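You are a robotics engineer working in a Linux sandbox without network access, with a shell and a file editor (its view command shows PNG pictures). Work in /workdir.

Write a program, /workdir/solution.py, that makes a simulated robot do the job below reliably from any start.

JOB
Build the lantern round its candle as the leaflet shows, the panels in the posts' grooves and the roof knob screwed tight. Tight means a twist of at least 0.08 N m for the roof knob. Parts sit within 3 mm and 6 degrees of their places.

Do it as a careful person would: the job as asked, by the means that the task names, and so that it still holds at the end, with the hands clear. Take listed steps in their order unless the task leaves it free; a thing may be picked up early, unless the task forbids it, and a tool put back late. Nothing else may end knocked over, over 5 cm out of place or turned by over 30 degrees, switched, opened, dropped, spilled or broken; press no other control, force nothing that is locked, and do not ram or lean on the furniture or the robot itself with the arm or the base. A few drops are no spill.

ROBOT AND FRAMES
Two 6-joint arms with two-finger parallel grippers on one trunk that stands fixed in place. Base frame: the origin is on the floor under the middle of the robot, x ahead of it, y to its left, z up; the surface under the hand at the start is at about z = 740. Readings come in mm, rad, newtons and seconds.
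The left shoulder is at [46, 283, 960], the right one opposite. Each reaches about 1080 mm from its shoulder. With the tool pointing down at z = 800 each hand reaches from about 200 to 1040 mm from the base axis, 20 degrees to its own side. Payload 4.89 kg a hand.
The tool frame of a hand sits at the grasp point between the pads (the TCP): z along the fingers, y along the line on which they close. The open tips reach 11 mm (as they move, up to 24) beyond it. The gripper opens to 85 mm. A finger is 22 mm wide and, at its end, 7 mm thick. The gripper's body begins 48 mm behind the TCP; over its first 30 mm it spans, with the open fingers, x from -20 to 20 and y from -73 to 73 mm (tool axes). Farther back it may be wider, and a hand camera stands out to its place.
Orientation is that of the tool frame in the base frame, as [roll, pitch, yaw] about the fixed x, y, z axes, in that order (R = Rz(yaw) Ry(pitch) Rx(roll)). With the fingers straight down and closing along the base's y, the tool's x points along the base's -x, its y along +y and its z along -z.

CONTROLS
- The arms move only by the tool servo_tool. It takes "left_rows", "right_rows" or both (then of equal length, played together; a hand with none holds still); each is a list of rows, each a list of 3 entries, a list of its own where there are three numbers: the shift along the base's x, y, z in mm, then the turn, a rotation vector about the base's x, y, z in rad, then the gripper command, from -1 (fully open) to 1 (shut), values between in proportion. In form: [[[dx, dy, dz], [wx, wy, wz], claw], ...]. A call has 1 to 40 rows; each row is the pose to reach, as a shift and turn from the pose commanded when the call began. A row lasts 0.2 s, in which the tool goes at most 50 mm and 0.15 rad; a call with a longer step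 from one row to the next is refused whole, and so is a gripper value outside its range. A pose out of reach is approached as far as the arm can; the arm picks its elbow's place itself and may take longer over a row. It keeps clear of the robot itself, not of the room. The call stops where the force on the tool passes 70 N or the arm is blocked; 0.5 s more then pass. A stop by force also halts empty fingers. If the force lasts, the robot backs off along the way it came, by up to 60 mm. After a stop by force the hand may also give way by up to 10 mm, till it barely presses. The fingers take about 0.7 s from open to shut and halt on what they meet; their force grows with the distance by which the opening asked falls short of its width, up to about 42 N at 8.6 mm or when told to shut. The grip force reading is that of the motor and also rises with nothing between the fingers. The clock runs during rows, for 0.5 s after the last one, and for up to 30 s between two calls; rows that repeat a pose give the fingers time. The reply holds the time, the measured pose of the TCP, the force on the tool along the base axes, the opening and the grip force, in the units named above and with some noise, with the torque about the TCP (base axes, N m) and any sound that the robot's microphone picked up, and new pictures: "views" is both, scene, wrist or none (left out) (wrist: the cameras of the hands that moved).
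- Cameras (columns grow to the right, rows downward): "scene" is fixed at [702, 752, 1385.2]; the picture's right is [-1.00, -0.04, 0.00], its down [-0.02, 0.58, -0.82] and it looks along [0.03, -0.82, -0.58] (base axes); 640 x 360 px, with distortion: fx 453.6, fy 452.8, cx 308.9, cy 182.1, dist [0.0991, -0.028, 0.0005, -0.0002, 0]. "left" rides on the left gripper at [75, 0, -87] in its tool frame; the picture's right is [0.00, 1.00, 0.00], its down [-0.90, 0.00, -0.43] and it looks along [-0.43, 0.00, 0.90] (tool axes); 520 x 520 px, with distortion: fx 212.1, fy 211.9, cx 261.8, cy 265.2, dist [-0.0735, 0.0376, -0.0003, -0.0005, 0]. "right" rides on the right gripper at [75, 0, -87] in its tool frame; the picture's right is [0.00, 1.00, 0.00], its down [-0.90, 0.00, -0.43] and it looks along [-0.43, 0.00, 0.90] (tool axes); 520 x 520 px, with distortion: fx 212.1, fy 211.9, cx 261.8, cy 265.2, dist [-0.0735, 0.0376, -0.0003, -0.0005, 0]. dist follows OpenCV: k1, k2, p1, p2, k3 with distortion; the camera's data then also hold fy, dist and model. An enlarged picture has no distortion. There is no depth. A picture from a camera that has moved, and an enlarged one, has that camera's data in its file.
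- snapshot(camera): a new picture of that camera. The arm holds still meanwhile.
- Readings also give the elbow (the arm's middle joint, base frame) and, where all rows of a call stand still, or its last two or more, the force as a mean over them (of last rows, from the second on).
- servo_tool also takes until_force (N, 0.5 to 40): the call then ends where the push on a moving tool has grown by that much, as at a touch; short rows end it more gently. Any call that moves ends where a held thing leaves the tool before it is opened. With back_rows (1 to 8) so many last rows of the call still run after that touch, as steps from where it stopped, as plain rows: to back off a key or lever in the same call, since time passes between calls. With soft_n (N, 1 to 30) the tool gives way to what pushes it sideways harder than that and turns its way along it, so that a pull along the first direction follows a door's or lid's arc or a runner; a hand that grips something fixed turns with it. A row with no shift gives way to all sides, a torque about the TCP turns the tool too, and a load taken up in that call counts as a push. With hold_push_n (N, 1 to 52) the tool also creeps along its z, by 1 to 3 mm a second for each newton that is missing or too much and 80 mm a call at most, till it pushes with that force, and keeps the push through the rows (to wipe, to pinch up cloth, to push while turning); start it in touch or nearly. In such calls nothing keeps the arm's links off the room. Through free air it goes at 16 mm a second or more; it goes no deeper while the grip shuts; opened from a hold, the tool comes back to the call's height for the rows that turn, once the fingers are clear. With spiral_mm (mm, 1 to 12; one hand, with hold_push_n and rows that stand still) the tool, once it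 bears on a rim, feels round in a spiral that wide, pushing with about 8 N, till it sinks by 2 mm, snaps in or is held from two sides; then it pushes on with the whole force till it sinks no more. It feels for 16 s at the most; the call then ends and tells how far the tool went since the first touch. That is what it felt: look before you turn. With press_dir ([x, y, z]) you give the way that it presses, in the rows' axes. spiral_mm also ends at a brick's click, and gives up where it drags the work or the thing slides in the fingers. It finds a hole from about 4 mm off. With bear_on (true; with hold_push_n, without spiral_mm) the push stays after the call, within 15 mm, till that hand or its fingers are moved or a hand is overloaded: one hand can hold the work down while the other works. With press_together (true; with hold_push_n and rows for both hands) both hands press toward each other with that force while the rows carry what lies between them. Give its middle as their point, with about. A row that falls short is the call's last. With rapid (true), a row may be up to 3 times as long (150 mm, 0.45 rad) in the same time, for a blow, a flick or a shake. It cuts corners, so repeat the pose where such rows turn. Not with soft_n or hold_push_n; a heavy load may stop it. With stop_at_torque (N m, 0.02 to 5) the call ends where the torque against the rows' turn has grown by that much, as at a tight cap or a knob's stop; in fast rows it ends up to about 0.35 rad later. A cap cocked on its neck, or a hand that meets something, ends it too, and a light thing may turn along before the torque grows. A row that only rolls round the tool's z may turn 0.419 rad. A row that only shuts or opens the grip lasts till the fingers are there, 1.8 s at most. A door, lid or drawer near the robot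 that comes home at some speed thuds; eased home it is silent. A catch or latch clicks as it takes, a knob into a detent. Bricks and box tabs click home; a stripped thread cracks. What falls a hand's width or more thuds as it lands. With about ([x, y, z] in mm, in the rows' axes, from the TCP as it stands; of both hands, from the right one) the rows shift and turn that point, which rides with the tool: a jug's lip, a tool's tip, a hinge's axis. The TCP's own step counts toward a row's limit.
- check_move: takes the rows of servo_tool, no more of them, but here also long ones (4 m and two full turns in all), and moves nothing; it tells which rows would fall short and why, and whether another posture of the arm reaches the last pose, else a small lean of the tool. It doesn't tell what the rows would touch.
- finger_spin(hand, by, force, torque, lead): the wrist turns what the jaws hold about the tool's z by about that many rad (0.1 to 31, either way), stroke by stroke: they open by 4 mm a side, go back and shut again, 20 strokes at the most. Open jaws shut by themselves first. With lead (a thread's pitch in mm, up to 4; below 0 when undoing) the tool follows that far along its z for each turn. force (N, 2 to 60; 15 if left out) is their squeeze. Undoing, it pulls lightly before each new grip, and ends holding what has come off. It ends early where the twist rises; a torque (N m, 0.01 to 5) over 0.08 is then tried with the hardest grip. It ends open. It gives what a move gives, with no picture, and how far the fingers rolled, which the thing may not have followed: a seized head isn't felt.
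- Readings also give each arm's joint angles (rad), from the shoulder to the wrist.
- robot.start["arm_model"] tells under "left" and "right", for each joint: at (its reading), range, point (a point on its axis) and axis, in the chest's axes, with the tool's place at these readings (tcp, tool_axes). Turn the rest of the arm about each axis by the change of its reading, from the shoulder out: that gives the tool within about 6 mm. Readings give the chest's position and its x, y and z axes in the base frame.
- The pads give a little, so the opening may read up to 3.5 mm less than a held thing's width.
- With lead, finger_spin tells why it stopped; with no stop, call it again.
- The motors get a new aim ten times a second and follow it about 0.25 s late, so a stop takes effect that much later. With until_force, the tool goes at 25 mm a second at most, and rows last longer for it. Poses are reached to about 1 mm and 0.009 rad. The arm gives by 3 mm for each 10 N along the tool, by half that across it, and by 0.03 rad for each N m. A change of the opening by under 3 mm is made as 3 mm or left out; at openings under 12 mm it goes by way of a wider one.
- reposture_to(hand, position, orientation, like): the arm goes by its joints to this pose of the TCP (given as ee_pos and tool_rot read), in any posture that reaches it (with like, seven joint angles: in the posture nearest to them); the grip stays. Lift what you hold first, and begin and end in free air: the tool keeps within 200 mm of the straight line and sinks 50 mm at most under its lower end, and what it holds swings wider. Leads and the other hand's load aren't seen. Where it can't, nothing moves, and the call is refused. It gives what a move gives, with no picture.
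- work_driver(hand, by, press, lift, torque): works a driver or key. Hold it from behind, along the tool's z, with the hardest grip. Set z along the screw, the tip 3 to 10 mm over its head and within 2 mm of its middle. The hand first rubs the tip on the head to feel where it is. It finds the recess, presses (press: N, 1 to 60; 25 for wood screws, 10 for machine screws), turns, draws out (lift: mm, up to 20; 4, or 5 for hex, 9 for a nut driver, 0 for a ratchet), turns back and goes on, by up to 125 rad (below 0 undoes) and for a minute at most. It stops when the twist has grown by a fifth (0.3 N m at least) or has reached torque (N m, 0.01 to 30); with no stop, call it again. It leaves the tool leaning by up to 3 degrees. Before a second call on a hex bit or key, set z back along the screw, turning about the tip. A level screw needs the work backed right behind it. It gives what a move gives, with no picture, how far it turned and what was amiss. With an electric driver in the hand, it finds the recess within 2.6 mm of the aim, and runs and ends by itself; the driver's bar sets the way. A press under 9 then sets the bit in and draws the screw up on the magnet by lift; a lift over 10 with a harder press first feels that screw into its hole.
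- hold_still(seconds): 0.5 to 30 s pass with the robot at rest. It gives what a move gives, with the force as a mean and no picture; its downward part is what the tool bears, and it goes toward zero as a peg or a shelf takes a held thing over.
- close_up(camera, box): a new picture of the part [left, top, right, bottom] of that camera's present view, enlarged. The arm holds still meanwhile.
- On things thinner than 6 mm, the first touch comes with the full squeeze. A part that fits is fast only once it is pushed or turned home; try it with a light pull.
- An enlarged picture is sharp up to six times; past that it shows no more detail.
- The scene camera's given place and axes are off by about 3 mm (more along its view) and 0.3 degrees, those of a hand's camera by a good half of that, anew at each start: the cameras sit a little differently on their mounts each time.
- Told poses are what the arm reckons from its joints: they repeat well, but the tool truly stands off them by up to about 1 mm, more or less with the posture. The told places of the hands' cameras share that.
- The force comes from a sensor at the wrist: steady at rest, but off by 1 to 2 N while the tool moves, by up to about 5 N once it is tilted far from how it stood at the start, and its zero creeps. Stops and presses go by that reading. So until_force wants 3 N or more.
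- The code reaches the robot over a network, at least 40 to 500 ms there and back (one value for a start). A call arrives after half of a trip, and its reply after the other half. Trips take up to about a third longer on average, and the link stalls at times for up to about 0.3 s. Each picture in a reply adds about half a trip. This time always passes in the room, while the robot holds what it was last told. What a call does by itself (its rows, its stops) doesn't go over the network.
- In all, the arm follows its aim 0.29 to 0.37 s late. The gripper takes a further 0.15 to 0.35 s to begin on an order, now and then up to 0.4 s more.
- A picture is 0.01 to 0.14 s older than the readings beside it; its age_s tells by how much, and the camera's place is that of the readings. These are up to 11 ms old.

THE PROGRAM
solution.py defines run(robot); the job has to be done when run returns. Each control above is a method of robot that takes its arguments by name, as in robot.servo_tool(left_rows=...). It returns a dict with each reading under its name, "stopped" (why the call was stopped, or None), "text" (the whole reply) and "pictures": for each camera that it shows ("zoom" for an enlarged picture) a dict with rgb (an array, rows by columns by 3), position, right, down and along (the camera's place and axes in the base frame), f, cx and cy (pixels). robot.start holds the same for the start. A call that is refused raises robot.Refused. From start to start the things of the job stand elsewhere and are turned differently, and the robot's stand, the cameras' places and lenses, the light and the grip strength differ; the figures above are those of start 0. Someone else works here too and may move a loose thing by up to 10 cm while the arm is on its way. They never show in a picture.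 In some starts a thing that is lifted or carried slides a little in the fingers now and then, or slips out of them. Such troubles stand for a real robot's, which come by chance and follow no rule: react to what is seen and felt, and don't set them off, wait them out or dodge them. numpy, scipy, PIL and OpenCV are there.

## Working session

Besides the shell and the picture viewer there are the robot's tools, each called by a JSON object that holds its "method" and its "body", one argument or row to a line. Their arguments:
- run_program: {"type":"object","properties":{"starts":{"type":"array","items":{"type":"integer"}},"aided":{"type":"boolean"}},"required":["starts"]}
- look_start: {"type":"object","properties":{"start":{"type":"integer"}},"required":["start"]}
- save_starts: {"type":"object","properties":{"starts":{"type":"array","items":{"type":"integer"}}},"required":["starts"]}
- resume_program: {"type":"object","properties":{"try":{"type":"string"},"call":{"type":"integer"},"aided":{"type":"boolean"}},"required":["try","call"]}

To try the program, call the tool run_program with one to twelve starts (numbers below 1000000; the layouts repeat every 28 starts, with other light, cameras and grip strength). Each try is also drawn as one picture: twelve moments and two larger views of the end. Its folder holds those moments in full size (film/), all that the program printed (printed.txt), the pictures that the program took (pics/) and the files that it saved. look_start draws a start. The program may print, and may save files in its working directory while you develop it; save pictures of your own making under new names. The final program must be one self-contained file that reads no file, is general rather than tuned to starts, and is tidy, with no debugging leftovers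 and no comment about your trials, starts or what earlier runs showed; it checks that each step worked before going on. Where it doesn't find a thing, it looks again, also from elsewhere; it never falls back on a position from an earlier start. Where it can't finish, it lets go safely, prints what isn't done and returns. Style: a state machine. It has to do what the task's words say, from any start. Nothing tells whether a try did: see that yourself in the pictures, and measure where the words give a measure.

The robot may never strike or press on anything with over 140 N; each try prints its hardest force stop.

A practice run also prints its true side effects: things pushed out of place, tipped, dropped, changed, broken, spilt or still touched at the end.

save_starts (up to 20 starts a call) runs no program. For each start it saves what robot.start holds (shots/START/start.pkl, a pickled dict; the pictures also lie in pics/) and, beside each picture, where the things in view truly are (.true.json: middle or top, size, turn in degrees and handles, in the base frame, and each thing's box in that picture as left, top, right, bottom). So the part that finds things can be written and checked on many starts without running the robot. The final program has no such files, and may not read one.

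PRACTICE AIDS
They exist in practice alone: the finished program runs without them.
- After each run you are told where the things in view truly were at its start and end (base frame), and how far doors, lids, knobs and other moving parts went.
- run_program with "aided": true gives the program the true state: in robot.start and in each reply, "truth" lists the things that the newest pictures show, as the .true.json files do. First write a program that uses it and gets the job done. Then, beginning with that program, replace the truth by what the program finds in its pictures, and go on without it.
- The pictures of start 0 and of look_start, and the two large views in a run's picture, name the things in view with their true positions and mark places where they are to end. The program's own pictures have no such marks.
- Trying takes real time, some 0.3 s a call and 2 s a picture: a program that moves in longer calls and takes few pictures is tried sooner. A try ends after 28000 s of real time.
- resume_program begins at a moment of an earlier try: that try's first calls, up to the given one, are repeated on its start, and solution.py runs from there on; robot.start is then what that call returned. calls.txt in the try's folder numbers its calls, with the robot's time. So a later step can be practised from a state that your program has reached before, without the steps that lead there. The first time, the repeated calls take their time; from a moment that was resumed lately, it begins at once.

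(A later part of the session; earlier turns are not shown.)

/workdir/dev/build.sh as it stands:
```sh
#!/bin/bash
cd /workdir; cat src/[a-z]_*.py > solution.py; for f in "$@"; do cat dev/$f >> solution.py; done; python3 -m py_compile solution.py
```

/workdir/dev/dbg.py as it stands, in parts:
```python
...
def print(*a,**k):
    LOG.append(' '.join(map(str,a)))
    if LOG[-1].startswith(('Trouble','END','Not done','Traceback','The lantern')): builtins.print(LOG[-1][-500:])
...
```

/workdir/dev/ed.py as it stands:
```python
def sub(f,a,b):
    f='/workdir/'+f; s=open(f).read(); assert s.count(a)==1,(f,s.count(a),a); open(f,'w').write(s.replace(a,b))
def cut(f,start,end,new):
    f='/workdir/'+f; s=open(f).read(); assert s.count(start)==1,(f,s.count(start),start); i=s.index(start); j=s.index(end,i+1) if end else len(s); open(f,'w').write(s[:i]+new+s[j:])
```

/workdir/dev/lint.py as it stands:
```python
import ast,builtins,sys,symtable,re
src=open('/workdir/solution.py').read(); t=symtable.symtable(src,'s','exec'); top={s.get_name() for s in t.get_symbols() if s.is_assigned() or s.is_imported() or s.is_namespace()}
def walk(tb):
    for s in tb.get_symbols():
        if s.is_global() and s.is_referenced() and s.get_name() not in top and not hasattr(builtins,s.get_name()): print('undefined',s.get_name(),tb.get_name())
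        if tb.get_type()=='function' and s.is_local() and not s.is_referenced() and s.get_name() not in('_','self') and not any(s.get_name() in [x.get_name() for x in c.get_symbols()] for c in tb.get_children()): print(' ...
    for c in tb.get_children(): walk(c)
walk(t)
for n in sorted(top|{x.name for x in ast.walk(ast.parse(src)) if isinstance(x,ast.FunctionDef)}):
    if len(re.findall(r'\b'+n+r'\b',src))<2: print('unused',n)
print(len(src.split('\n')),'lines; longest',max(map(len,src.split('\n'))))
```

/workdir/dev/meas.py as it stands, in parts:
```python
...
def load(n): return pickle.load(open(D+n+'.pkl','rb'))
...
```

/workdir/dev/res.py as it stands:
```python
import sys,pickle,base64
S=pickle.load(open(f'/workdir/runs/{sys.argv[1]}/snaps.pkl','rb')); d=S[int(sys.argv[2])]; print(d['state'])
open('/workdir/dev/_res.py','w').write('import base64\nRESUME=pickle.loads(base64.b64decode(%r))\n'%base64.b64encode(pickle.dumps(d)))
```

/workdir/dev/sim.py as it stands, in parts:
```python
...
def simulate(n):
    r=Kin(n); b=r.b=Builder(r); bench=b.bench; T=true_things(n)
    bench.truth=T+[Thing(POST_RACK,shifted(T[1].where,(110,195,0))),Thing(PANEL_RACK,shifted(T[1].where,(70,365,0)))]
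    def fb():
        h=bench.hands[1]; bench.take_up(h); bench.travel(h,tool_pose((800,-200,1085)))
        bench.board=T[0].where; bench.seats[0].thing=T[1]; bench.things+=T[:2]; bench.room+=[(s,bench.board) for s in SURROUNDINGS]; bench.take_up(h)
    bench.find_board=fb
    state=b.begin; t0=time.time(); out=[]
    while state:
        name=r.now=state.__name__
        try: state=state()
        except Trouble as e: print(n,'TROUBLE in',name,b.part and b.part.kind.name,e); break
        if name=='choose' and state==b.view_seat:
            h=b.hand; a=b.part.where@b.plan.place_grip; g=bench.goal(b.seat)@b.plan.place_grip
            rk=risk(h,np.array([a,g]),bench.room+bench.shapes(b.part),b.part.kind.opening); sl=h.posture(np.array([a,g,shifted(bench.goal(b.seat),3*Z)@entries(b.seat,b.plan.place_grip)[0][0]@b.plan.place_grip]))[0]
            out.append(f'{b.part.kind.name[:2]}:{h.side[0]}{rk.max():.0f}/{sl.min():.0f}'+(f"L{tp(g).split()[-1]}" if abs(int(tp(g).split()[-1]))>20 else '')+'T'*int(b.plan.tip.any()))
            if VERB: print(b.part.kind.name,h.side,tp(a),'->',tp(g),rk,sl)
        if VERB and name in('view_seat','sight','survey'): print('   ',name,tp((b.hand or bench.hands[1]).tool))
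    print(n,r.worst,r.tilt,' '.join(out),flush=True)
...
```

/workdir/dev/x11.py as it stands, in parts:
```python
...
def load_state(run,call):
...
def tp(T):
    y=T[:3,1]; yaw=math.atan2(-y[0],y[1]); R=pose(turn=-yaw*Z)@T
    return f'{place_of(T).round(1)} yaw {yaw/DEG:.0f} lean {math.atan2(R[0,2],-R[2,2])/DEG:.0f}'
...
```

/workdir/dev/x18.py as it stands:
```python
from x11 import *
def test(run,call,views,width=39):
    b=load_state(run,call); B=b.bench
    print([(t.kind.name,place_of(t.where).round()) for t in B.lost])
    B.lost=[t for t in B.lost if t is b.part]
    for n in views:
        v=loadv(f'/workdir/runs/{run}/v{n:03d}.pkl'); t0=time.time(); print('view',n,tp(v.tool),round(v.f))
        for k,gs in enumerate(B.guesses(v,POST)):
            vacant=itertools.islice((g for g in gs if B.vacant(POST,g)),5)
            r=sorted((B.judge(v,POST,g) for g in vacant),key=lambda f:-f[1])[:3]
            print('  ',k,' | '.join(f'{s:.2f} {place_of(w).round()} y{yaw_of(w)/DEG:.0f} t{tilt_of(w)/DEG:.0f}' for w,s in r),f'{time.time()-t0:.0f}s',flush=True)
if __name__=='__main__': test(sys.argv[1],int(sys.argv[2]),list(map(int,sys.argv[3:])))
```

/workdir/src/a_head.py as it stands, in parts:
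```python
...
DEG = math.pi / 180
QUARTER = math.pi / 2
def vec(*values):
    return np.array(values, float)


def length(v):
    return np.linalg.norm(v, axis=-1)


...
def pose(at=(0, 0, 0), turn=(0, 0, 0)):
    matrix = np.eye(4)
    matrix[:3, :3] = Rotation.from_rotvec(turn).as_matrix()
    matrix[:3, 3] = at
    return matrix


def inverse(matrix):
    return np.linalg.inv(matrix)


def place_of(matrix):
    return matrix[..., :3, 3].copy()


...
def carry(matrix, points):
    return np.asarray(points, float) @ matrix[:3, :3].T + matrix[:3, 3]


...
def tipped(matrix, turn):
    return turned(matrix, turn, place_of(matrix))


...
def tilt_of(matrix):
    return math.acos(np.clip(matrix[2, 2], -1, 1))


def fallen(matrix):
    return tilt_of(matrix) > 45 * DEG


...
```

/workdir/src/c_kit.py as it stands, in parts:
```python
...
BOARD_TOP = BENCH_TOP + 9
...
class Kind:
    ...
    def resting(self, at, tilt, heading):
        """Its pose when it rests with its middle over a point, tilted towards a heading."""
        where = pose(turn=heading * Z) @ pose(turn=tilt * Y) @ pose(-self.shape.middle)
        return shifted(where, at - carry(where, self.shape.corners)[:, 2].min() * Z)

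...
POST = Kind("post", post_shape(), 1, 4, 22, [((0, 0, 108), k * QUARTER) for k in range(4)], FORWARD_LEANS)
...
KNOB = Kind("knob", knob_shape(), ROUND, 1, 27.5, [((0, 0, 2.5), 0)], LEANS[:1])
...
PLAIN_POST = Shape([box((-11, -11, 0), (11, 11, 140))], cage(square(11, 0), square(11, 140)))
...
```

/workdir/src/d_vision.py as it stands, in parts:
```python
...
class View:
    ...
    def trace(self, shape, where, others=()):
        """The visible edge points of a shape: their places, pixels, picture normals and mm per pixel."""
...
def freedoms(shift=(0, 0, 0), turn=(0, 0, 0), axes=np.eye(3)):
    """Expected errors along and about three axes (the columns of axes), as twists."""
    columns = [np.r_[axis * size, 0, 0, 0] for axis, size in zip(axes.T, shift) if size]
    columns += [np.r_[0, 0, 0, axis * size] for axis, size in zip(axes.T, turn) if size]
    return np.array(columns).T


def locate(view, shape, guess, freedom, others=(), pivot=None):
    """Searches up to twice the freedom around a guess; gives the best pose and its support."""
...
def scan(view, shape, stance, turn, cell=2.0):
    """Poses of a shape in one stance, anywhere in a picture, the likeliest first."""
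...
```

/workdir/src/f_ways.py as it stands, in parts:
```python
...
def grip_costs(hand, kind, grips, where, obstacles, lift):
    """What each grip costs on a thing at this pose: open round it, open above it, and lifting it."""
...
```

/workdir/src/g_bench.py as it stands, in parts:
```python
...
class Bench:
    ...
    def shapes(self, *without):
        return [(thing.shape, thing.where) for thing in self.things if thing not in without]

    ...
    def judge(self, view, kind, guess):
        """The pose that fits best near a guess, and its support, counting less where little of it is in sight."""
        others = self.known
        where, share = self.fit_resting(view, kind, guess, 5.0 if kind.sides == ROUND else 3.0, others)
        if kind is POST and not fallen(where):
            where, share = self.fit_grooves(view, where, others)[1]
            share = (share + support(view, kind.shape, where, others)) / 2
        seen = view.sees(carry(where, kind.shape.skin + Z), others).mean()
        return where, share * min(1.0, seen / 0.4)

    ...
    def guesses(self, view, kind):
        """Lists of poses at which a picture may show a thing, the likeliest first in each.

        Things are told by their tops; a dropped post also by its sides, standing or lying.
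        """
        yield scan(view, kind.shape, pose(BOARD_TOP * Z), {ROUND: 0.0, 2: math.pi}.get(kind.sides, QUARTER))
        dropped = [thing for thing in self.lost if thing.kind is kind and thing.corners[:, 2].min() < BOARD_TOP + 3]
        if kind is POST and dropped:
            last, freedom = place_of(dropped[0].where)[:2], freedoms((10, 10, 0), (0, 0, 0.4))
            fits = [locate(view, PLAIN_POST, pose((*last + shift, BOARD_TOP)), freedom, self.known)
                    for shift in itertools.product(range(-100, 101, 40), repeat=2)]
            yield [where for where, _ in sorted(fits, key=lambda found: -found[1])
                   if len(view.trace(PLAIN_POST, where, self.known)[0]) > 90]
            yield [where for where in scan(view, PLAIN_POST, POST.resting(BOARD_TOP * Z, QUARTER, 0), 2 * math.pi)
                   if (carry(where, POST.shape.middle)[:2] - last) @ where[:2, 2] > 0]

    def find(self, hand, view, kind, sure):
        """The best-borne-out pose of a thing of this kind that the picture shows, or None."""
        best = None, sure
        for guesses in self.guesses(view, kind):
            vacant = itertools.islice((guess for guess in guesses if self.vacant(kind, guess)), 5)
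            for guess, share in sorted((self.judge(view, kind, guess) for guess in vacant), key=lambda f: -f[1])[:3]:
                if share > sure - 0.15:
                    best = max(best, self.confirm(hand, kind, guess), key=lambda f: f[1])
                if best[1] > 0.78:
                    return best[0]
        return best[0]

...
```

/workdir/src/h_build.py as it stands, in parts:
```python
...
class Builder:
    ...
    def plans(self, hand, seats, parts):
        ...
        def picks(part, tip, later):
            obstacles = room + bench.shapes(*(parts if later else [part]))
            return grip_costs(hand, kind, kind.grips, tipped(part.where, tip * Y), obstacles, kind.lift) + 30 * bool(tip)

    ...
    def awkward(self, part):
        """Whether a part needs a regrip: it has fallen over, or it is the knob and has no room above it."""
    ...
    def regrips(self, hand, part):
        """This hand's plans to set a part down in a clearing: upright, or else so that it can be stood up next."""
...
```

View /workdir/pics/m1.png

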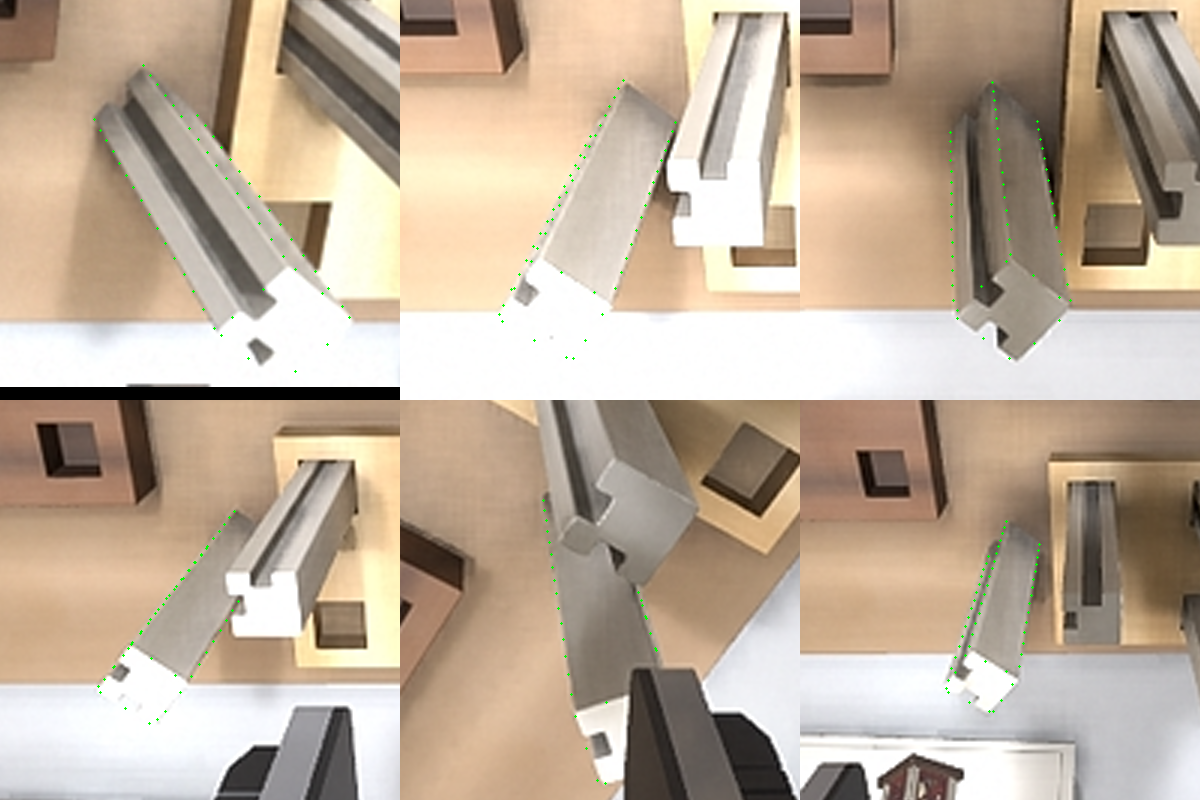

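```bash
cd /workdir/dev; python3 - <<'E'
from ed import *
cut('src/g_bench.py','            last, freedom = place_of(dropped','            yield [where for where in scan(view, PLAIN_POST','''            last, freedom = place_of(dropped[0].where)[:2], freedoms((10, 10, 0), (0, 0, 0.14))
            fits = [locate(view, PLAIN_POST, pose((*last + (x, y), BOARD_TOP), yaw * DEG * Z), freedom, self.known)
                    for x, y, yaw in itertools.product(range(-80, 81, 40), range(-80, 81, 40), (-30, 0, 30))]
            yield [where for where, _ in sorted(fits, key=lambda found: -found[1])
                   if len(view.trace(PLAIN_POST, where, self.known)[0]) > 90]
''')
E
python3 x18.py 026_start111 113 51 53 63 69 89 101 | grep -v "^   [02]" & python3 x18.py 026_start109 115 53 59 65 74 76 88 > /tmp/o2; wait; cat /tmp/o2
```

```text
[('base', array([775., -66., 749.])), ('post rack', array([885., 128., 749.])), ('post', array([852., 161., 753.])), ('post', array([852.,  96., 753.])), ('post', array([917., 162., 753.])), ('post', array([866.,  30., 749.]))]
view 51 [ 799.9  -65.5 1084.2] yaw -0 lean -0 475
   1 0.79 [883.  51. 749.] y-130 t0 | 0.79 [883.  51. 749.] y-129 t0 | 0.69 [901.  43. 749.] y35 t0 30s
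view 53 [ 829.4  128.8 1082.7] yaw -0 lean 12 380
   1 0.67 [883.  50. 749.] y-128 t0 | 0.67 [883.  50. 749.] y-128 t0 | 0.67 [883.  50. 749.] y-128 t0 31s
view 63 [ 827.9   30.2 1082.7] yaw -0 lean 12 380
   1 0.92 [883.  50. 749.] y-130 t0 | 0.62 [875.  52. 749.] y-167 t0 | 0.56 [887.  52. 749.] y-7 t0 32s
view 69 [ 799.   171.3 1085.5] yaw -0 lean 0 325
   1 0.86 [883.  50. 749.] y-130 t0 | 0.86 [883.  50. 749.] y-130 t0 | 0.47 [899.  38. 749.] y-33 t0 30s
view 89 [ 814.9   93.3 1018.6] yaw -60 lean 0 370
   1 0.55 [868.  66. 749.] y40 t0 | 0.42 [894.  39. 749.] y39 t0 | 0.42 [886.  39. 749.] y22 t0 27s
view 101 [ 825.    94.1 1018.1] yaw -0 lean 10 207
   1 0.94 [882.  50. 749.] y-124 t0 | 0.94 [882.  50. 749.] y-124 t0 | 0.94 [882.  50. 749.] y-124 t0 27s
[('base', array([ 775., -164.,  749.])), ('post rack', array([883.,  31., 749.])), ('post', array([850.,  64., 753.])), ('post', array([844., -92., 749.])), ('post', array([918.,  64., 753.])), ('post', array([919.,   0., 753.]))]
view 53 [ 799.9 -164.3 1084.5] yaw 0 lean 0 475
   0 0.59 [869. -57. 749.] y-15 t0 | 0.54 [825. -44. 749.] y45 t0 | 0.48 [809. -54. 749.] y1 t0 6s
   1 0.55 [852. -47. 749.] y2 t0 | 0.54 [866. -38. 749.] y19 t0 | 0.49 [855. -53. 749.] y34 t0 30s
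   2 0.60 [835. -55. 760.] y36 t90 | 0.49 [ 793. -288.  760.] y-180 t90 | 0.42 [796. -66. 760.] y-180 t90 41s
view 59 [ 827.7   -1.7 1082.9] yaw 0 lean 12 377
   0 0.62 [926. -25. 749.] y-3 t0 | 0.47 [817.  50. 749.] y20 t0 | 0.38 [709.  -0. 749.] y0 t0 6s
   1 0.99 [846. -53. 749.] y162 t0 | 0.55 [851. -32. 749.] y-19 t0 | 0.55 [851. -32. 749.] y-19 t0 30s
   2 0.50 [809. -79. 760.] y90 t90 | 0.50 [839. -67. 760.] y-180 t90 | 0.46 [804. -40. 760.] y90 t90 41s
view 65 [ 797.9   73.7 1084.9] yaw 0 lean -0 324
   0 0.62 [954. -26. 749.] y66 t0 | 0.54 [809.  17. 749.] y176 t0 | 0.49 [815.  70. 749.] y-1 t0 6s
   1 0.65 [852. -53. 749.] y-40 t0 | 0.64 [852. -53. 749.] y-40 t0 | 0.55 [846. -53. 749.] y-154 t0 32s
   2 0.68 [604. -43. 760.] y90 t90 | 0.68 [604. -30. 760.] y90 t90 | 0.63 [ 604. -135.  760.] y90 t90 42s
view 74 [ 860.3  164.  1026.4] yaw 60 lean -10 373
   0 0.49 [783. 119. 749.] y-178 t0 | 0.48 [782. 119. 749.] y179 t0 | 0.44 [799. 119. 749.] y2 t0 5s
   1 0.33 [850. -54. 749.] y11 t0 | 0.30 [847. -52. 749.] y-4 t0 | 0.29 [848. -54. 749.] y2 t0 20s
   2 0.53 [966. 156. 760.] y91 t90 | 0.53 [805. -40. 760.] y90 t90 | 0.53 [805. -33. 760.] y90 t90 31s
view 76 [ 859.6 -484.8 1023.6] yaw -60 lean -10 372
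   0 0.46 [ 801. -419.  749.] y91 t0 | 0.40 [ 748. -378.  749.] y-0 t0 | 0.38 [ 946. -379.  749.] y5 t0 6s
   1  7s
   2 0.68 [ 791. -291.  760.] y-90 t90 | 0.54 [ 803. -442.  760.] y-180 t90 | 0.49 [ 809. -258.  760.] y-88 t90 18s
view 88 [ 815.5 -319.2 1018.2] yaw 60 lean 0 369
   0 0.57 [ 818. -281.  749.] y-2 t0 | 0.51 [ 740. -281.  749.] y-3 t0 | 0.50 [ 745. -367.  749.] y-1 t0 5s
   1 0.55 [ 868. -151.  749.] y9 t0 | 0.14 [ 923. -226.  749.] y24 t0 | 0.11 [ 914. -140.  749.] y4 t0 18s
   2 0.58 [ 854. -266.  760.] y-180 t90 | 0.49 [ 837. -266.  760.] y-180 t90 | 0.45 [ 986. -356.  760.] y-6 t90 29s
```

```bash
cd /workdir/dev; python3 - <<'E'
from ed import *
cut('src/g_bench.py','            yield [where for where in scan(view, PLAIN_POST','    def find(self','''            yield [where for where in scan(view, PLAIN_POST, POST.resting(BOARD_TOP * Z, QUARTER, 0), 2 * math.pi)
                   if length(where[:2, 3] - last) < min(130, length(carry(where, 140 * Z)[:2] - last))]

''')
sub('src/g_bench.py','''        if kind is POST and not fallen(where):
            where, share = self.fit_grooves''','''        if kind is POST and fallen(where):
            share -= 0.1        # any two long edges look much like a lying post
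        elif kind is POST:
            where, share = self.fit_grooves''')
sub('dev/sim.py',"int(b.plan.tip.any())","bool(b.plan.tip)")
E
cat > x19.py <<'E'
from x11 import *
for run,call,at in ('026_start109',586,(717.5,-298)),('026_start119',496,(878,-492)):
  for tilt,heading in (0,0),(180,0),(152,1),(124,-2),(86,0),(86,2),(86,4):
    b=load_state(run,call); B=b.bench; B.lost=[]; knob=[t for t in B.things if t.kind is KNOB][0]
    for h in B.hands: h.load=None
    knob.where=KNOB.resting(vec(*at,749),tilt*DEG,heading); out=[]; t0=time.time()
    for k in range(4):
        if not b.awkward(knob): break
        p=min(min(b.regrips(h,knob)) for h in B.hands)
        knob.where=knob.where@p.pick_grip@inverse(p.place_grip)
        out.append(f'{p.hand.side[0]} {p.cost:.0f} {tp(knob.where@p.place_grip)} -> {tp(p.depot@p.place_grip)} tilt {tilt_of(p.depot)/DEG:.0f}')
        knob.where=p.depot
    print(run,tilt,heading,f'{time.time()-t0:.0f}s'); [print('     ',o) for o in out]
E
python3 x19.py
```

```text
026_start109 0 0 13s
      r 123 [ 712.7 -302.1  779.4] yaw 40 lean 20 -> [ 826.7 -465.2  779.4] yaw -0 lean 20 tilt 0
026_start109 180 0 26s
      r 616 [ 724.  -309.3  775.1] yaw -60 lean -45 -> [ 660.  -465.3  776.1] yaw -0 lean 45 tilt 90
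      r 156 [ 687.6 -465.3  774.4] yaw -0 lean -52 -> [ 821.7 -465.2  776.6] yaw -0 lean 38 tilt 0
026_start109 152 1 26s
      r 8682 [ 724.1 -301.2  779.3] yaw 21 lean -17 -> [ 658.5 -465.3  774.4] yaw -0 lean 52 tilt 90
      r 156 [ 687.6 -465.3  774.4] yaw -0 lean -52 -> [ 821.7 -465.2  776.6] yaw -0 lean 38 tilt 0
026_start109 124 -2 25s
      r 559 [ 713.2 -307.4  778.4] yaw 65 lean 34 -> [ 673.1 -465.3  781.5] yaw -0 lean 0 tilt 90
      r 156 [ 660.  -465.3  776.1] yaw -0 lean 45 -> [ 686.1 -465.3  775.1] yaw -0 lean -45 tilt 0
026_start109 86 0 13s
      r 482 [ 731.2 -298.   775.3] yaw -0 lean -48 -> [ 821.7 -465.2  776.6] yaw -0 lean 38 tilt 0
026_start109 86 2 23s
      r 580 [ 720.6 -304.8  779.8] yaw 115 lean 24 -> [ 666.7 -465.3  780.4] yaw -0 lean 20 tilt 90
      r 156 [ 687.6 -465.3  774.4] yaw -0 lean -52 -> [ 821.7 -465.2  776.6] yaw -0 lean 38 tilt 0
026_start109 86 4 14s
      r 155 [ 709.6 -307.2  776.9] yaw 49 lean 41 -> [ 686.1 -465.3  775.1] yaw -0 lean -45 tilt 0
026_start119 0 0 0s
026_start119 180 0 26s
      r 614 [ 866.6 -492.   776.6] yaw -0 lean 38 -> [ 690.8 -466.7  774.4] yaw -0 lean -52 tilt 90
      r 156 [ 663.2 -466.7  776.1] yaw -0 lean 45 -> [ 689.3 -466.7  775.1] yaw -0 lean -45 tilt 0
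026_start119 152 1 26s
      r 585 [ 882.1 -485.7  779.2] yaw 57 lean -24 -> [ 664.9 -466.7  777.6] yaw -0 lean 38 tilt 90
      r 156 [ 690.8 -466.7  774.4] yaw -0 lean -52 -> [ 824.9 -466.5  776.6] yaw -0 lean 38 tilt 0
026_start119 124 -2 23s
      r 558 [ 876.1 -496.1  781. ] yaw 65 lean 14 -> [ 682.6 -466.7  780.4] yaw -0 lean -20 tilt 90
      r 156 [ 663.2 -466.7  776.1] yaw -0 lean 45 -> [ 689.3 -466.7  775.1] yaw -0 lean -45 tilt 0
026_start119 86 0 23s
      r 533 [ 876.7 -492.   781.4] yaw -0 lean 4 -> [ 676.3 -466.7  781.5] yaw -0 lean 0 tilt 90
      r 156 [ 690.8 -466.7  774.4] yaw -0 lean -52 -> [ 824.9 -466.5  776.6] yaw -0 lean 38 tilt 0
026_start119 86 2 13s
      r 154 [ 873.  -481.   776.9] yaw -65 lean 41 -> [ 689.3 -466.7  775.1] yaw -0 lean -45 tilt 0
026_start119 86 4 14s
      r 155 [ 870.1 -501.2  776.9] yaw 49 lean 41 -> [ 689.3 -466.7  775.1] yaw -0 lean -45 tilt 0
```

```bash
cd /workdir/dev; time python3 sim.py 0 3 22
```

```text
0 (14, 'bringpost') (15, 'bringpanel') di:r7/108 ca:r0/141 po:r2/38 po:l0/42 po:l0/26 po:l0/36 pa:l1/18L30 pa:l1/26 pa:l1/51 pa:l0/33 to:l8/107 ro:r0/123 do:r7/59 kn:r10/67
3 (4, 'enterknob') (5, 'lowerpanel') di:r7/18 ca:r0/80 po:l2/26L38 po:l0/17 po:l2/24 po:l0/47 pa:l1/16L-30 pa:l1/17 pa:l1/32 pa:l6/3T to:l8/89 ro:r0/58 do:r7/47 kn:r10/4
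22 (14, 'enterpanel') (15, 'bringpanel') di:r7/92 ca:r0/130 po:l2/26 po:l0/53 po:l0/101 po:l0/85 pa:l1/14 pa:l1/16 pa:l1/31 pa:l0/60 to:l8/132 ro:l0/41 do:r7/46 kn:r10/45
real	1m0.232s
user	1m0.671s
sys	0m0.223s
```

```bash
cd /workdir/dev; python3 - <<'E'
import pickle
for r,a,b in ('026_start119',480,510),('026_start109',570,600),('026_start111',105,115):
    S=pickle.load(open(f'/workdir/runs/{r}/snaps.pkl','rb'))
    print(r,[(k,S[k]['state']) for k in sorted(S) if a<=k<=b]); d=S[max(k for k in S if k<=b)]; print(list(d['rest']),[type(x) for x in d['plan']], [getattr(x,'shape',None) for x in d['plan']])
E
awk 'length>120{print FILENAME": "FNR": "length}' ../src/*.py
```

```text
026_start119 [(482, 'sight'), (485, 'pick'), (493, 'bring'), (494, 'recover'), (496, 'survey'), (503, 'choose'), (506, 'sight'), (509, 'pick')]
['origin', 'snags', 'tight', 'ending', 'doubts'] [<class 'numpy.ndarray'>, <class 'numpy.int64'>, <class 'numpy.ndarray'>, <class 'numpy.ndarray'>] [(3,), (), (4, 4), (4, 4)]
026_start109 [(572, 'sight'), (575, 'pick'), (583, 'bring'), (584, 'recover'), (586, 'survey'), (591, 'choose'), (594, 'sight'), (597, 'pick')]
['origin', 'snags', 'tight', 'ending', 'doubts'] [<class 'numpy.ndarray'>, <class 'numpy.int64'>, <class 'numpy.ndarray'>, <class 'numpy.ndarray'>] [(3,), (), (4, 4), (4, 4)]
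026_start111 [(109, 'bring'), (111, 'recover'), (113, 'survey')]
['origin', 'snags', 'tight', 'ending', 'doubts'] [<class 'numpy.ndarray'>, <class 'numpy.int64'>, <class 'numpy.ndarray'>, <class 'numpy.ndarray'>] [(3,), (), (4, 4), (4, 4)]
../src/h_build.py: 114: 121
```

```bash
cd /workdir/dev; python3 - <<'E'
from ed import *
sub('src/h_build.py','''            obstacles = room + bench.shapes(*(parts if later else [part]))
            return grip_costs(hand, kind, kind.grips, tipped(part.where, tip * Y), obstacles, kind.lift) + 30 * bool(tip)''','''            where, obstacles = tipped(part.where, tip * Y), room + bench.shapes(*(parts if later else [part]))
            return grip_costs(hand, kind, kind.grips, where, obstacles, kind.lift) + 30 * bool(tip)''')
E
python3 res.py 026_start119 494 && ./build.sh dbg.py _res.py; python3 lint.py 2>&1 | grep -v "unused local"; ls ../runs/026_start119 | head -3; head -c 600 ../runs/026_start119/calls.txt
```

```text
recover
unused __getattr__
unused sys
1880 lines; longest 9946
calls.txt
film
film.png
1 1.4 s servo_tool
2 2.9 s servo_tool
3 5.6 s servo_tool
4 8.4 s servo_tool
5 8.9 s close_up
6 13.0 s close_up
7 18.9 s servo_tool
8 19.4 s close_up
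9 21.9 s servo_tool
10 22.4 s close_up
11 26.5 s servo_tool
12 26.9 s close_up
13 33.1 s servo_tool
14 33.6 s close_up
15 37.6 s servo_tool
16 41.9 s servo_tool
17 42.4 s close_up
18 45.0 s servo_tool
19 45.5 s close_up
20 49.6 s servo_tool
21 50.0 s close_up
22 54.1 s servo_tool
23 57.8 s servo_tool
24 58.2 s close_up
25 62.2 s servo_tool
26 62.6 s close_up
27 66.1 s close_up
28 74.4 s close_up
29 77.2 s close_up
30 86.0 s close_up
31 86.8 s clos
```

{"method": "resume_program", "body": {
  "try": "026_start119",
  "call": 494,
  "aided": true
}}

```text
start 119: the program ran to its end; ended at 1605 s after 87 calls; force stops 0; side effects: none; picture: runs/028_start119/film.png
truly, at the start (base frame, mm): candle dish middle [953.0, -438.0, 757.0], turned 95.0 degrees; pillar candle middle [907.0, -586.0, 787.0], turned 67.0 degrees; corner post middle [852.0, 63.0, 823.0], turned -90.0 degrees; crossed panel middle [770.0, 200.0, 810.0], turned -90.0 degrees; corner post middle [852.0, -3.0, 823.0], turned -180.0 degrees; crossed panel middle [820.0, 200.0, 810.0], turned -90.0 degrees; corner post middle [918.0, 63.0, 823.0], turned 0.0 degrees; crossed panel middle [870.0, 200.0, 810.0], turned -90.0 degrees; corner post middle [918.0, -3.0, 823.0], turned -90.0 degrees; crossed panel middle [920.0, 200.0, 810.0], turned -90.0 degrees; top frame middle [718.0, 27.0, 758.0], turned -90.0 degrees; lantern roof middle [725.0, -355.0, 792.0], turned -90.0 degrees; cupola dome middle [850.0, -407.0, 756.0], turned 55.0 degrees; roof knob middle [829.0, -588.0, 762.0], turned -167.0 degrees; lantern base middle [775.0, -165.0, 764.0], turned -90.0 degrees
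truly, at the end (base frame, mm): candle dish middle [775.0, -164.0, 781.0], turned 96.0 degrees; pillar candle middle [775.0, -165.0, 816.0], turned 151.0 degrees; corner post middle [833.0, -107.0, 831.0], turned -180.0 degrees; crossed panel middle [833.0, -165.0, 836.0], turned -90.0 degrees; corner post middle [833.0, -223.0, 831.0], turned 90.0 degrees; crossed panel middle [775.0, -223.0, 836.0], turned -180.0 degrees; corner post middle [717.0, -107.0, 831.0], turned -90.0 degrees; crossed panel middle [717.0, -165.0, 836.0], turned -90.0 degrees; corner post middle [717.0, -223.0, 831.0], turned 0.0 degrees; crossed panel middle [775.0, -107.0, 836.0], turned 0.0 degrees; top frame middle [775.0, -165.0, 904.0], turned -90.0 degrees; lantern roof middle [775.0, -166.0, 948.0], turned -90.0 degrees; cupola dome middle [775.0, -166.0, 974.0], turned 75.0 degrees; roof knob middle [775.0, -166.0, 994.0], turned 174.0 degrees
The lantern is built and its knob is tight.
END 581 calls 201 pics t1605 r1876 built 15
```

```bash
cd /workdir; cut -c1-190 runs/028_start119/log.txt | grep -v " knob 0\.[0-9]* n[0-9]" | head -120
```

```text
[494 t0 r1191] recover
[494 t0 r1191] release
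[496 t1180 r1199] survey
        TRUE dish [775.0, -164.0, 781.0] yaw 96.0 tilt 0 | off [ 1.1  1.8 -0.5] 0.0 mine tilt 0.0
        TRUE post [833.0, -107.0, 831.0] yaw 180.0 tilt 0 | off [0.8 0.8 0. ] -1.8 mine tilt 0.0
        TRUE post [833.0, -223.0, 831.0] yaw 90.0 tilt 0 | off [0.7 0.9 0. ] 3.2 mine tilt 0.0
        TRUE knob [878.0, -491.0, 762.0] yaw -41.0 tilt 180 | off [57.8 30.9  0. ] 0.0 mine tilt 0.0
    v173 lantern 0.88 n3 d[0.06 0.22 0.  ] r[ 0.   0.  -0.1] at [ 774.63 -166.1   749.  ] y-0.2 t[0. 0.]
    v172 stance 1.00 tilt 0 heading 0 middle [ 912.52 -251.17  762.  ]
    v172 stance 0.71 tilt 86 heading 120 middle [ 894.52 -273.17  762.97]
    v172 stance 0.00 tilt 0 heading 0 middle [722.52 -59.17 762.  ]
    v172 stance 0.00 tilt 0 heading 0 middle [ 882.52 -215.17  762.  ]
    v172 stance 0.65 tilt 86 heading 120 middle [ 720.52 -273.17  762.97]
    v175 stance 0.00 tilt 0 heading 0 middle [ 820.21 -521.89  762.  ]
    v174 stance 0.73 tilt 180 heading 0 middle [ 876.81 -492.68  762.  ]
    v176 stance 0.93 tilt 180 heading -0 middle [ 877.12 -492.37  762.  ]
        TRUE knob [878.0, -491.0, 762.0] yaw -41.0 tilt 180 | off [0.9 1.4 0. ] 0.0 mine tilt 180.0
[503 t1196 r1235] choose
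==================== knob REGRIP right 614 [ 865.7 -492.3  776.6] yaw -0 lean 38 -> [ 690.8 -466.7  774.4] yaw -0 lean -52 tilt 180 90
[503 t1196 r1248] sight
    v177 stance 0.93 tilt 180 heading 2 middle [ 877.04 -491.88  762.  ]
[506 t1220 r1264] pick
    v179 stance 0.93 tilt 180 heading 0 middle [ 877.03 -492.18  762.  ]
        TRUE knob [878.0, -491.0, 775.0] yaw -41.0 tilt 180 | off [ 0.4  1.2 -0.3] 0.0 mine tilt 179.8
[513 t1237 r1288] set_down
        TRUE knob [677.0, -466.0, 799.0] yaw -90.0 tilt 90 | off [ 0.4  0.9 -0.6] 0.0 mine tilt 89.8
      feel 41.0 STOP rel [ -83.84 -300.02 -224.02] y-180.0 t[-57.3  -0.1] F[-2.8 -0.4  2.3] T[ 0.09 -0.27 -0.06]
[517 t1250 r1303] release
[519 t1255 r1311] survey
        TRUE knob [678.0, -467.0, 763.0] yaw -95.0 tilt 86 | off [ 1.5 -0.5 -0. ] 0.0 mine tilt 89.9
    v183 stance 0.87 tilt 90 heading -180 middle [ 677.2  -467.29  763.01]
        TRUE knob [678.0, -467.0, 763.0] yaw -95.0 tilt 86 | off [ 0.8  0.3 -0. ] 0.0 mine tilt 89.9
[522 t1258 r1318] choose
==================== knob REGRIP right 156 [ 664.2 -467.4  776.1] yaw 0 lean 45 -> [ 689.3 -466.7  775.1] yaw -0 lean -45 tilt 90 0
[522 t1258 r1333] sight
    v184 stance 0.92 tilt 90 heading -180 middle [ 676.89 -467.23  763.01]
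[525 t1278 r1352] pick
    v186 stance 0.97 tilt 90 heading 180 middle [ 676.66 -467.21  763.01]
    v187 knob 1.00 n2 d[0.   0.08 9.04] r[0. 0. 0.] at [ 689.73 -466.97  777.4 ] y-0.7 t[-57.3   0.5]
        TRUE knob [678.0, -466.0, 777.0] yaw -95.0 tilt 86 | off [ 1.2  0.9 -0.5] 0.0 mine tilt 89.9
[532 t1295 r1372] set_down
      feel 39.2 free rel [ -97.04 -299.95 -201.7 ] y0.2 t[ 0.3 -0.1] F[-2.2 -1.1  1.3] T[ 0.13 -0.38 -0.13]
    v188 knob 1.00 n2 d[ 0.01  0.05 -0.  ] r[0. 0. 0.] at [ 676.59 -466.17  784.84] y0.0 t[ 0.3 -0.1]
        TRUE knob [677.0, -466.0, 797.0] yaw -143.0 tilt 4 | off [ 0.5  0.3 -1.1] 0.0 mine tilt 0.3
      feel 40.8 STOP rel [ -96.82 -300.68 -237.25] y0.1 t[ 0.2 -0.1] F[-2.1 -0.6  1.8] T[ 0.1  -0.34 -0.1 ]
[536 t1308 r1395] release
[538 t1313 r1401] survey
    v190 stance 0.94 tilt 0 heading 0 middle [ 675.54 -467.1   762.  ]
[541 t1316 r1407] choose
==================== knob right [ 675.5 -467.1  775.2] yaw -40 lean 0 -> [ 774.2 -166.8 1013.2] yaw 60 lean 0
[541 t1316 r1408] view_seat
    v191 lantern 0.86 n3 d[-0.1  -0.23  0.  ] r[0.  0.  0.1] at [ 774.52 -166.33  749.  ] y-0.1 t[0. 0.]
    v191 lantern 0.87 n4 d[-0.14 -0.28  0.11] r[0.  0.  0.1] at [ 774.49 -166.37  749.11] y-0.1 t[0. 0.]
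    v191 roof 0.78 n3 d[-0.03 -0.    0.  ] r[0.  0.  0.1] at [ 774.09 -166.99  905.  ] y0.1 t[0. 0.]
[544 t1324 r1418] sight
    v192 stance 0.89 tilt 0 heading 0 middle [ 675.65 -467.01  762.  ]
[547 t1333 r1431] pick
    v194 stance 0.96 tilt 0 heading 0 middle [ 675.72 -466.98  762.  ]
        TRUE knob [676.0, -466.0, 776.0] yaw -144.0 tilt 0 | off [-0.1  1.   0.5] 0.0 mine tilt 0.0
[555 t1352 r1450] bring
      feel 29.9 free rel [-0.26  0.11 43.24] y-0.3 t[-0.1  0. ] F[ 0.  -0.2 -0.1] T[ 0.04 -0.03  0.03]
    v196 lantern 0.84 n3 d[-0.01 -0.05  0.  ] r[ 0.   0.  -0.1] at [ 774.51 -166.38  749.  ] y-0.2 t[0. 0.]
    v196 lantern 0.88 n4 d[-0.11 -0.2   0.27] r[ 0.   0.  -0.1] at [ 774.41 -166.53  749.27] y-0.2 t[0. 0.]
        TRUE knob [774.0, -167.0, 1044.0] yaw -47.0 tilt 0 | off [ 0.2 -0.   0.2] 0.0 mine tilt 0.1
[558 t1376 r1483] sound
      feel 35.0 free rel [ 5.34 -2.85  8.37] y0.3 t[-0.1  0. ] F[ 0.6 -0.1 -0.4] T[0.03 0.07 0.03]
      feel 22.0 STOP rel [ 5.24 -2.95  4.17] y0.3 t[-0.1  0. ] F[ 0.4 -0.3  0.5] T[0.05 0.04 0.01]
        TRUE knob [779.0, -169.0, 1012.0] yaw -46.0 tilt 0 | off [-0.5  0.8 -0.2] 0.0 mine tilt 0.1
[563 t1390 r1502] enter
      feel 6.0 free rel [-0.91  0.13  6.51] y0.3 t[-0.1  0. ] F[ 0.3 -0.1 -0.1] T[0.04 0.02 0.03]
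    v198 lantern 0.84 n3 d[0.13 0.21 0.  ] r[ 0.  0. -0.] at [ 774.65 -166.17  749.  ] y-0.2 t[0. 0.]
    v198 lantern 0.86 n4 d[0.1  0.14 0.14] r[ 0.  0. -0.] at [ 774.61 -166.23  749.14] y-0.2 t[0. 0.]
        TRUE knob [774.0, -166.0, 1007.0] yaw -46.0 tilt 0 | off [0.7 0.8 0.4] 0.0 mine tilt 0.1
      feel 0.0 free rel [-0.79 -0.02  6.58] y0.3 t[-0.1  0. ] F[ 0.1 -0.5 -0.4] T[0.08 0.   0.03]
      feel 9.5 STOP rel [0.26 0.21 0.08] y0.3 t[ 0. -0.] F[ 0.5 -0.6 -0.1] T[0.1  0.08 0.03]
[567 t1400 r1518] lower
      feel 6.6 STOP rel [0.26 0.21 0.08] y0.3 t[ 0. -0.] F[ 0.1 -0.6  0.2] T[ 0.09 -0.01  0.04]
[568 t1402 r1521] tighten
      >> 1468.7 ['fingers rolled: 19.199', 'strokes: 7']
      >> 1536.2 ['fingers rolled: 15.708', 'strokes: 6']
      >> 1575.8 ['fingers rolled: 4.869', 'strokes: 4', 'stopped: the twist at the wrist rose to the torque asked for']
[573 t1576 r1837] release
    v199 knob 1.00 n2 d[ 0.28  0.41 -0.  ] r[0. 0. 0.] at [ 774.49 -166.42  981.  ] y-0.2 t[0. 0.]
    v199 knob 1.00 n2 d[ 0.28  0.41 -0.  ] r[0. 0. 0.] at [ 774.49 -166.42  981.  ] y-0.2 t[0. 0.]
        TRUE top frame [775.0, -165.0, 904.0] yaw -90.0 tilt 0 | off [ 1.   1.3 -0. ] -0.0 mine tilt 0.0
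[576 t1580 r1842] choose
[576 t1580 r1842] choose
[576 t1580 r1842] inspect
    v200 lantern 0.83 n3 d[0.23 0.41 0.  ] r[0.  0.  0.2] at [ 774.88 -165.76  749.  ] y0.1 t[0. 0.]
    v200 lantern 0.83 n4 d[ 0.4   0.27 -0.33] r[0.  0.  0.2] at [ 775.05 -165.9   748.67] y0.0 t[0. 0.]
    v200 base 0.89 n3 d[-0.19 -0.03  0.  ] r[ 0.  0. -0.] at [ 774.69 -165.79  749.  ] y0.0 t[0. 0.]
    v200 post 0.99 n3 d[ 0.4  -0.92  0.  ] r[ 0.   0.  -1.3] at [ 717.32 -224.76  761.  ] y-0.8 t[0. 0.]
    v200 post 0.98 n3 d[ 0.32 -0.63  0.  ] r[ 0.   0.  -0.9] at [ 832.78 -107.81  761.  ] y-179.1 t[0. 0.]
    v200 post 0.97 n3 d[ 0.42 -0.58  0.  ] r[0.  0.  0.7] at [ 716.82 -108.15  761.  ] y-89.3 t[0. 0.]
    v200 panel 0.94 n3 d[-1.05 -0.06 -0.  ] r[0.  0.  0.8] at [ 773.42 -107.28  779.  ] y-179.5 t[0. 0.]
    v200 panel 0.97 n3 d[-0.91  1.86 -0.  ] r[0.  0.  0.1] at [ 716.   -163.94  779.  ] y-89.8 t[0. 0.]
    v200 top_frame 0.96 n3 d[ 0.58 -0.19 -0.  ] r[ 0.   0.  -0.3] at [ 774.84 -166.06  895.  ] y-0.1 t[0. 0.]
    v200 roof 0.90 n3 d[0.06 0.43 0.  ] r[0.  0.  0.2] at [ 774.5  -165.99  905.  ] y0.4 t[0. 0.]
    v200 dome 0.97 n2 d[-0.16  0.46 -0.  ] r[0. 0. 0.] at [ 774.27 -166.21  967.  ] y0.1 t[0. 0.]
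    v200 knob 1.00 n2 d[ 0.22 -0.55 -0.  ] r[0. 0. 0.] at [ 774.94 -166.56  981.  ] y0.1 t[0. 0.]
        TRUE post [833.0, -107.0, 831.0] yaw -180.0 tilt 0 | off [0.5 0.2 0. ] -1.8 mine tilt 0.0
        TRUE post [833.0, -223.0, 831.0] yaw 90.0 tilt 0 | off [0.3 0.2 0. ] 3.2 mine tilt 0.0
    v201 lantern 0.78 n3 d[ 0.19 -0.05  0.  ] r[ 0.   0.  -0.1] at [ 775.07 -165.81  749.  ] y-0.1 t[0. 0.]
    v201 lantern 0.78 n4 d[ 0.31  0.05 -0.2 ] r[ 0.   0.  -0.1] at [ 775.19 -165.71  748.8 ] y-0.1 t[0. 0.]
    v201 lantern 0.78 n3 d[ 0.19 -0.05  0.  ] r[ 0.   0.  -0.1] at [ 775.07 -165.81  749.  ] y-0.1 t[0. 0.]
    v201 base 0.84 n3 d[-0.19  0.1   0.  ] r[ 0.  0. -0.] at [ 774.88 -165.71  749.  ] y-0.1 t[0. 0.]
    v201 post 1.00 n3 d[0.31 0.43 0.  ] r[ 0.  0. -1.] at [ 717.28 -223.34  761.  ] y-0.6 t[0. 0.]
    v201 post 0.95 n3 d[0.96 0.16 0.  ] r[0. 0. 4.] at [ 833.69 -223.24  761.  ] y90.7 t[0. 0.]
    v201 post 1.00 n3 d[0.78 0.82 0.  ] r[0.  0.  0.3] at [ 717.5  -106.68  761.  ] y-89.8 t[0. 0.]
    v201 panel 0.86 n3 d[-1.22 -0.69  0.  ] r[0.  0.  0.3] at [ 773.56 -224.26  779.  ] y0.6 t[0. 0.]
    v201 panel 1.00 n3 d[-1.57 -2.91 -0.  ] r[0.  0.  0.4] at [ 715.52 -168.63  779.  ] y-89.6 t[0. 0.]
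    v201 top_frame 0.95 n3 d[ 0.38 -0.02 -0.  ] r[ 0.   0.  -0.2] at [ 774.83 -165.94  895.  ] y-0.1 t[0. 0.]
    v201 roof 0.94 n3 d[-0.09 -0.01  0.  ] r[0.  0.  0.5] at [ 774.54 -166.48  905.  ] y0.6 t[0. 0.]
    v201 dome 0.96 n2 d[-0.26 -0.02 -0.  ] r[0. 0. 0.] at [ 774.36 -166.74  967.  ] y-0.1 t[0. 0.]
    v201 knob 1.00 n2 d[ 0.21  0.23 -0.  ] r[0. 0. 0.] at [ 775.12 -165.84  981.  ] y-0.1 t[0. 0.]
        TRUE post [833.0, -107.0, 831.0] yaw -180.0 tilt 0 | off [0.2 0.4 0. ] -1.7 mine tilt 0.0
[580 t1593 r1867] park
The lantern is built and its knob is tight.
END 581 calls 201 pics t1605 r1876 built 15
```

```bash
cd /workdir/dev; python3 res.py 026_start109 584 && ./build.sh dbg.py _res.py
```

```text
recover
```

{"method": "resume_program", "body": {
  "try": "026_start109",
  "call": 584,
  "aided": true
}}

```text
start 109: the program ran to its end; ended at 1594 s after 85 calls; force stops 0; side effects: none; picture: runs/029_start109/film.png
truly, at the start (base frame, mm): candle dish middle [963.0, -441.0, 757.0], turned 141.0 degrees; pillar candle middle [769.0, -517.0, 787.0], turned -38.0 degrees; corner post middle [852.0, 63.0, 823.0], turned -90.0 degrees; crossed panel middle [770.0, 200.0, 810.0], turned -90.0 degrees; corner post middle [852.0, -3.0, 823.0], turned -180.0 degrees; crossed panel middle [820.0, 200.0, 810.0], turned -90.0 degrees; corner post middle [918.0, 63.0, 823.0], turned 0.0 degrees; crossed panel middle [870.0, 200.0, 810.0], turned -90.0 degrees; corner post middle [918.0, -3.0, 823.0], turned -90.0 degrees; crossed panel middle [920.0, 200.0, 810.0], turned -90.0 degrees; top frame middle [718.0, 27.0, 758.0], turned -90.0 degrees; lantern roof middle [725.0, -355.0, 792.0], turned -90.0 degrees; cupola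 dome middle [848.0, -520.0, 756.0], turned -71.0 degrees; roof knob middle [676.0, -468.0, 762.0], turned 83.0 degrees; lantern base middle [775.0, -165.0, 764.0], turned -90.0 degrees; lantern work board middle [785.0, -165.0, 754.0], turned -90.0 degrees
truly, at the end (base frame, mm): candle dish middle [775.0, -165.0, 781.0], turned 142.0 degrees; corner post middle [833.0, -223.0, 831.0], turned 90.0 degrees; crossed panel middle [833.0, -165.0, 836.0], turned -90.0 degrees; corner post middle [833.0, -107.0, 831.0], turned -179.0 degrees; crossed panel middle [775.0, -223.0, 836.0], turned -180.0 degrees; corner post middle [717.0, -223.0, 831.0], turned 0.0 degrees; crossed panel middle [717.0, -165.0, 836.0], turned -90.0 degrees; corner post middle [717.0, -107.0, 831.0], turned -91.0 degrees; crossed panel middle [775.0, -107.0, 836.0], turned 0.0 degrees; top frame middle [775.0, -165.0, 904.0], turned -90.0 degrees; lantern roof middle [775.0, -165.0, 948.0], turned -89.0 degrees; cupola dome middle [775.0, -164.0, 974.0], turned -36.0 degrees; roof knob middle [775.0, -165.0, 994.0], turned -34.0 degrees
The lantern is built and its knob is tight.
END 669 calls 253 pics t1594 r2215 built 15
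```

```bash
cd /workdir; grep "^\[\|=====\|Trouble\|TRUE knob" runs/029_start109/log.txt | cut -c1-170 | head -40; cp -r src /tmp/src_029; cd dev; python3 res.py 026_start111 111 && ./build.sh dbg.py _res.py
```

```text
[584 t0 r1499] recover
[584 t0 r1499] release
[586 t1206 r1503] survey
        TRUE knob [718.0, -298.0, 762.0] yaw 122.0 tilt 180 | off [-8.1 17.9  0. ] 0.0 mine tilt 0.0
[591 t1208 r1531] choose
==================== knob REGRIP right 616 [ 724.4 -308.8  775.1] yaw -59 lean -45 -> [ 660.  -465.3  776.1] yaw -0 lean 45 tilt 180 90
[591 t1208 r1541] sight
[594 t1244 r1563] pick
        TRUE knob [718.0, -299.0, 775.0] yaw 122.0 tilt 179 | off [-0.1 -0.5 -0.6] 0.0 mine tilt 180.0
[601 t1258 r1580] set_down
        TRUE knob [672.0, -466.0, 798.0] yaw 91.0 tilt 90 | off [-0.7 -0.4 -0.9] 0.0 mine tilt 90.0
[605 t1268 r1596] release
[607 t1271 r1600] survey
        TRUE knob [670.0, -469.0, 762.0] yaw 79.0 tilt 86 | off [-3.1 -3.6  0.2] 0.0 mine tilt 90.0
[610 t1274 r1607] choose
==================== knob REGRIP right 163 [ 681.8 -467.   775.7] yaw 3 lean -41 -> [ 820.  -465.2  775.1] yaw -0 lean 45 tilt 86 0
[610 t1274 r1620] sight
[613 t1292 r1643] pick
        TRUE knob [670.0, -468.0, 776.0] yaw 77.0 tilt 86 | off [-0.1 -0.9  0.8] 0.0 mine tilt 86.0
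[620 t1306 r1662] set_down
        TRUE knob [832.0, -466.0, 797.0] yaw 19.0 tilt 1 | off [-0.7 -1.  -0.4] 0.0 mine tilt 0.1
[624 t1320 r1684] release
[626 t1324 r1689] survey
        TRUE knob [832.0, -466.0, 762.0] yaw 19.0 tilt 0 | off [-1.3 -1.  -0.3] 0.0 mine tilt 0.1
[629 t1326 r1695] choose
==================== knob right [ 832.2 -464.7  775.2] yaw -40 lean 0 -> [ 774.4 -163.5 1013.2] yaw 40 lean 0
[629 t1326 r1695] view_seat
[632 t1332 r1708] sight
[635 t1342 r1722] pick
        TRUE knob [833.0, -465.0, 776.0] yaw 20.0 tilt 0 | off [-0.4  0.1 -0.2] 0.0 mine tilt 0.2
[643 t1358 r1743] bring
        TRUE knob [774.0, -164.0, 1044.0] yaw 102.0 tilt 0 | off [-0.2 -1.   0.5] 0.0 mine tilt 0.2
[646 t1381 r1789] sound
        TRUE knob [770.0, -160.0, 1013.0] yaw 103.0 tilt 0 | off [-0.2 -1.   0.4] 0.0 mine tilt 0.2
[651 t1394 r1808] enter
        TRUE knob [774.0, -164.0, 1007.0] yaw 103.0 tilt 0 | off [ 0.2 -0.9  0.7] 0.0 mine tilt 0.2
[655 t1402 r1823] lower
[656 t1404 r1828] tighten
[661 t1571 r2178] release
[664 t1574 r2184] choose
recover
```

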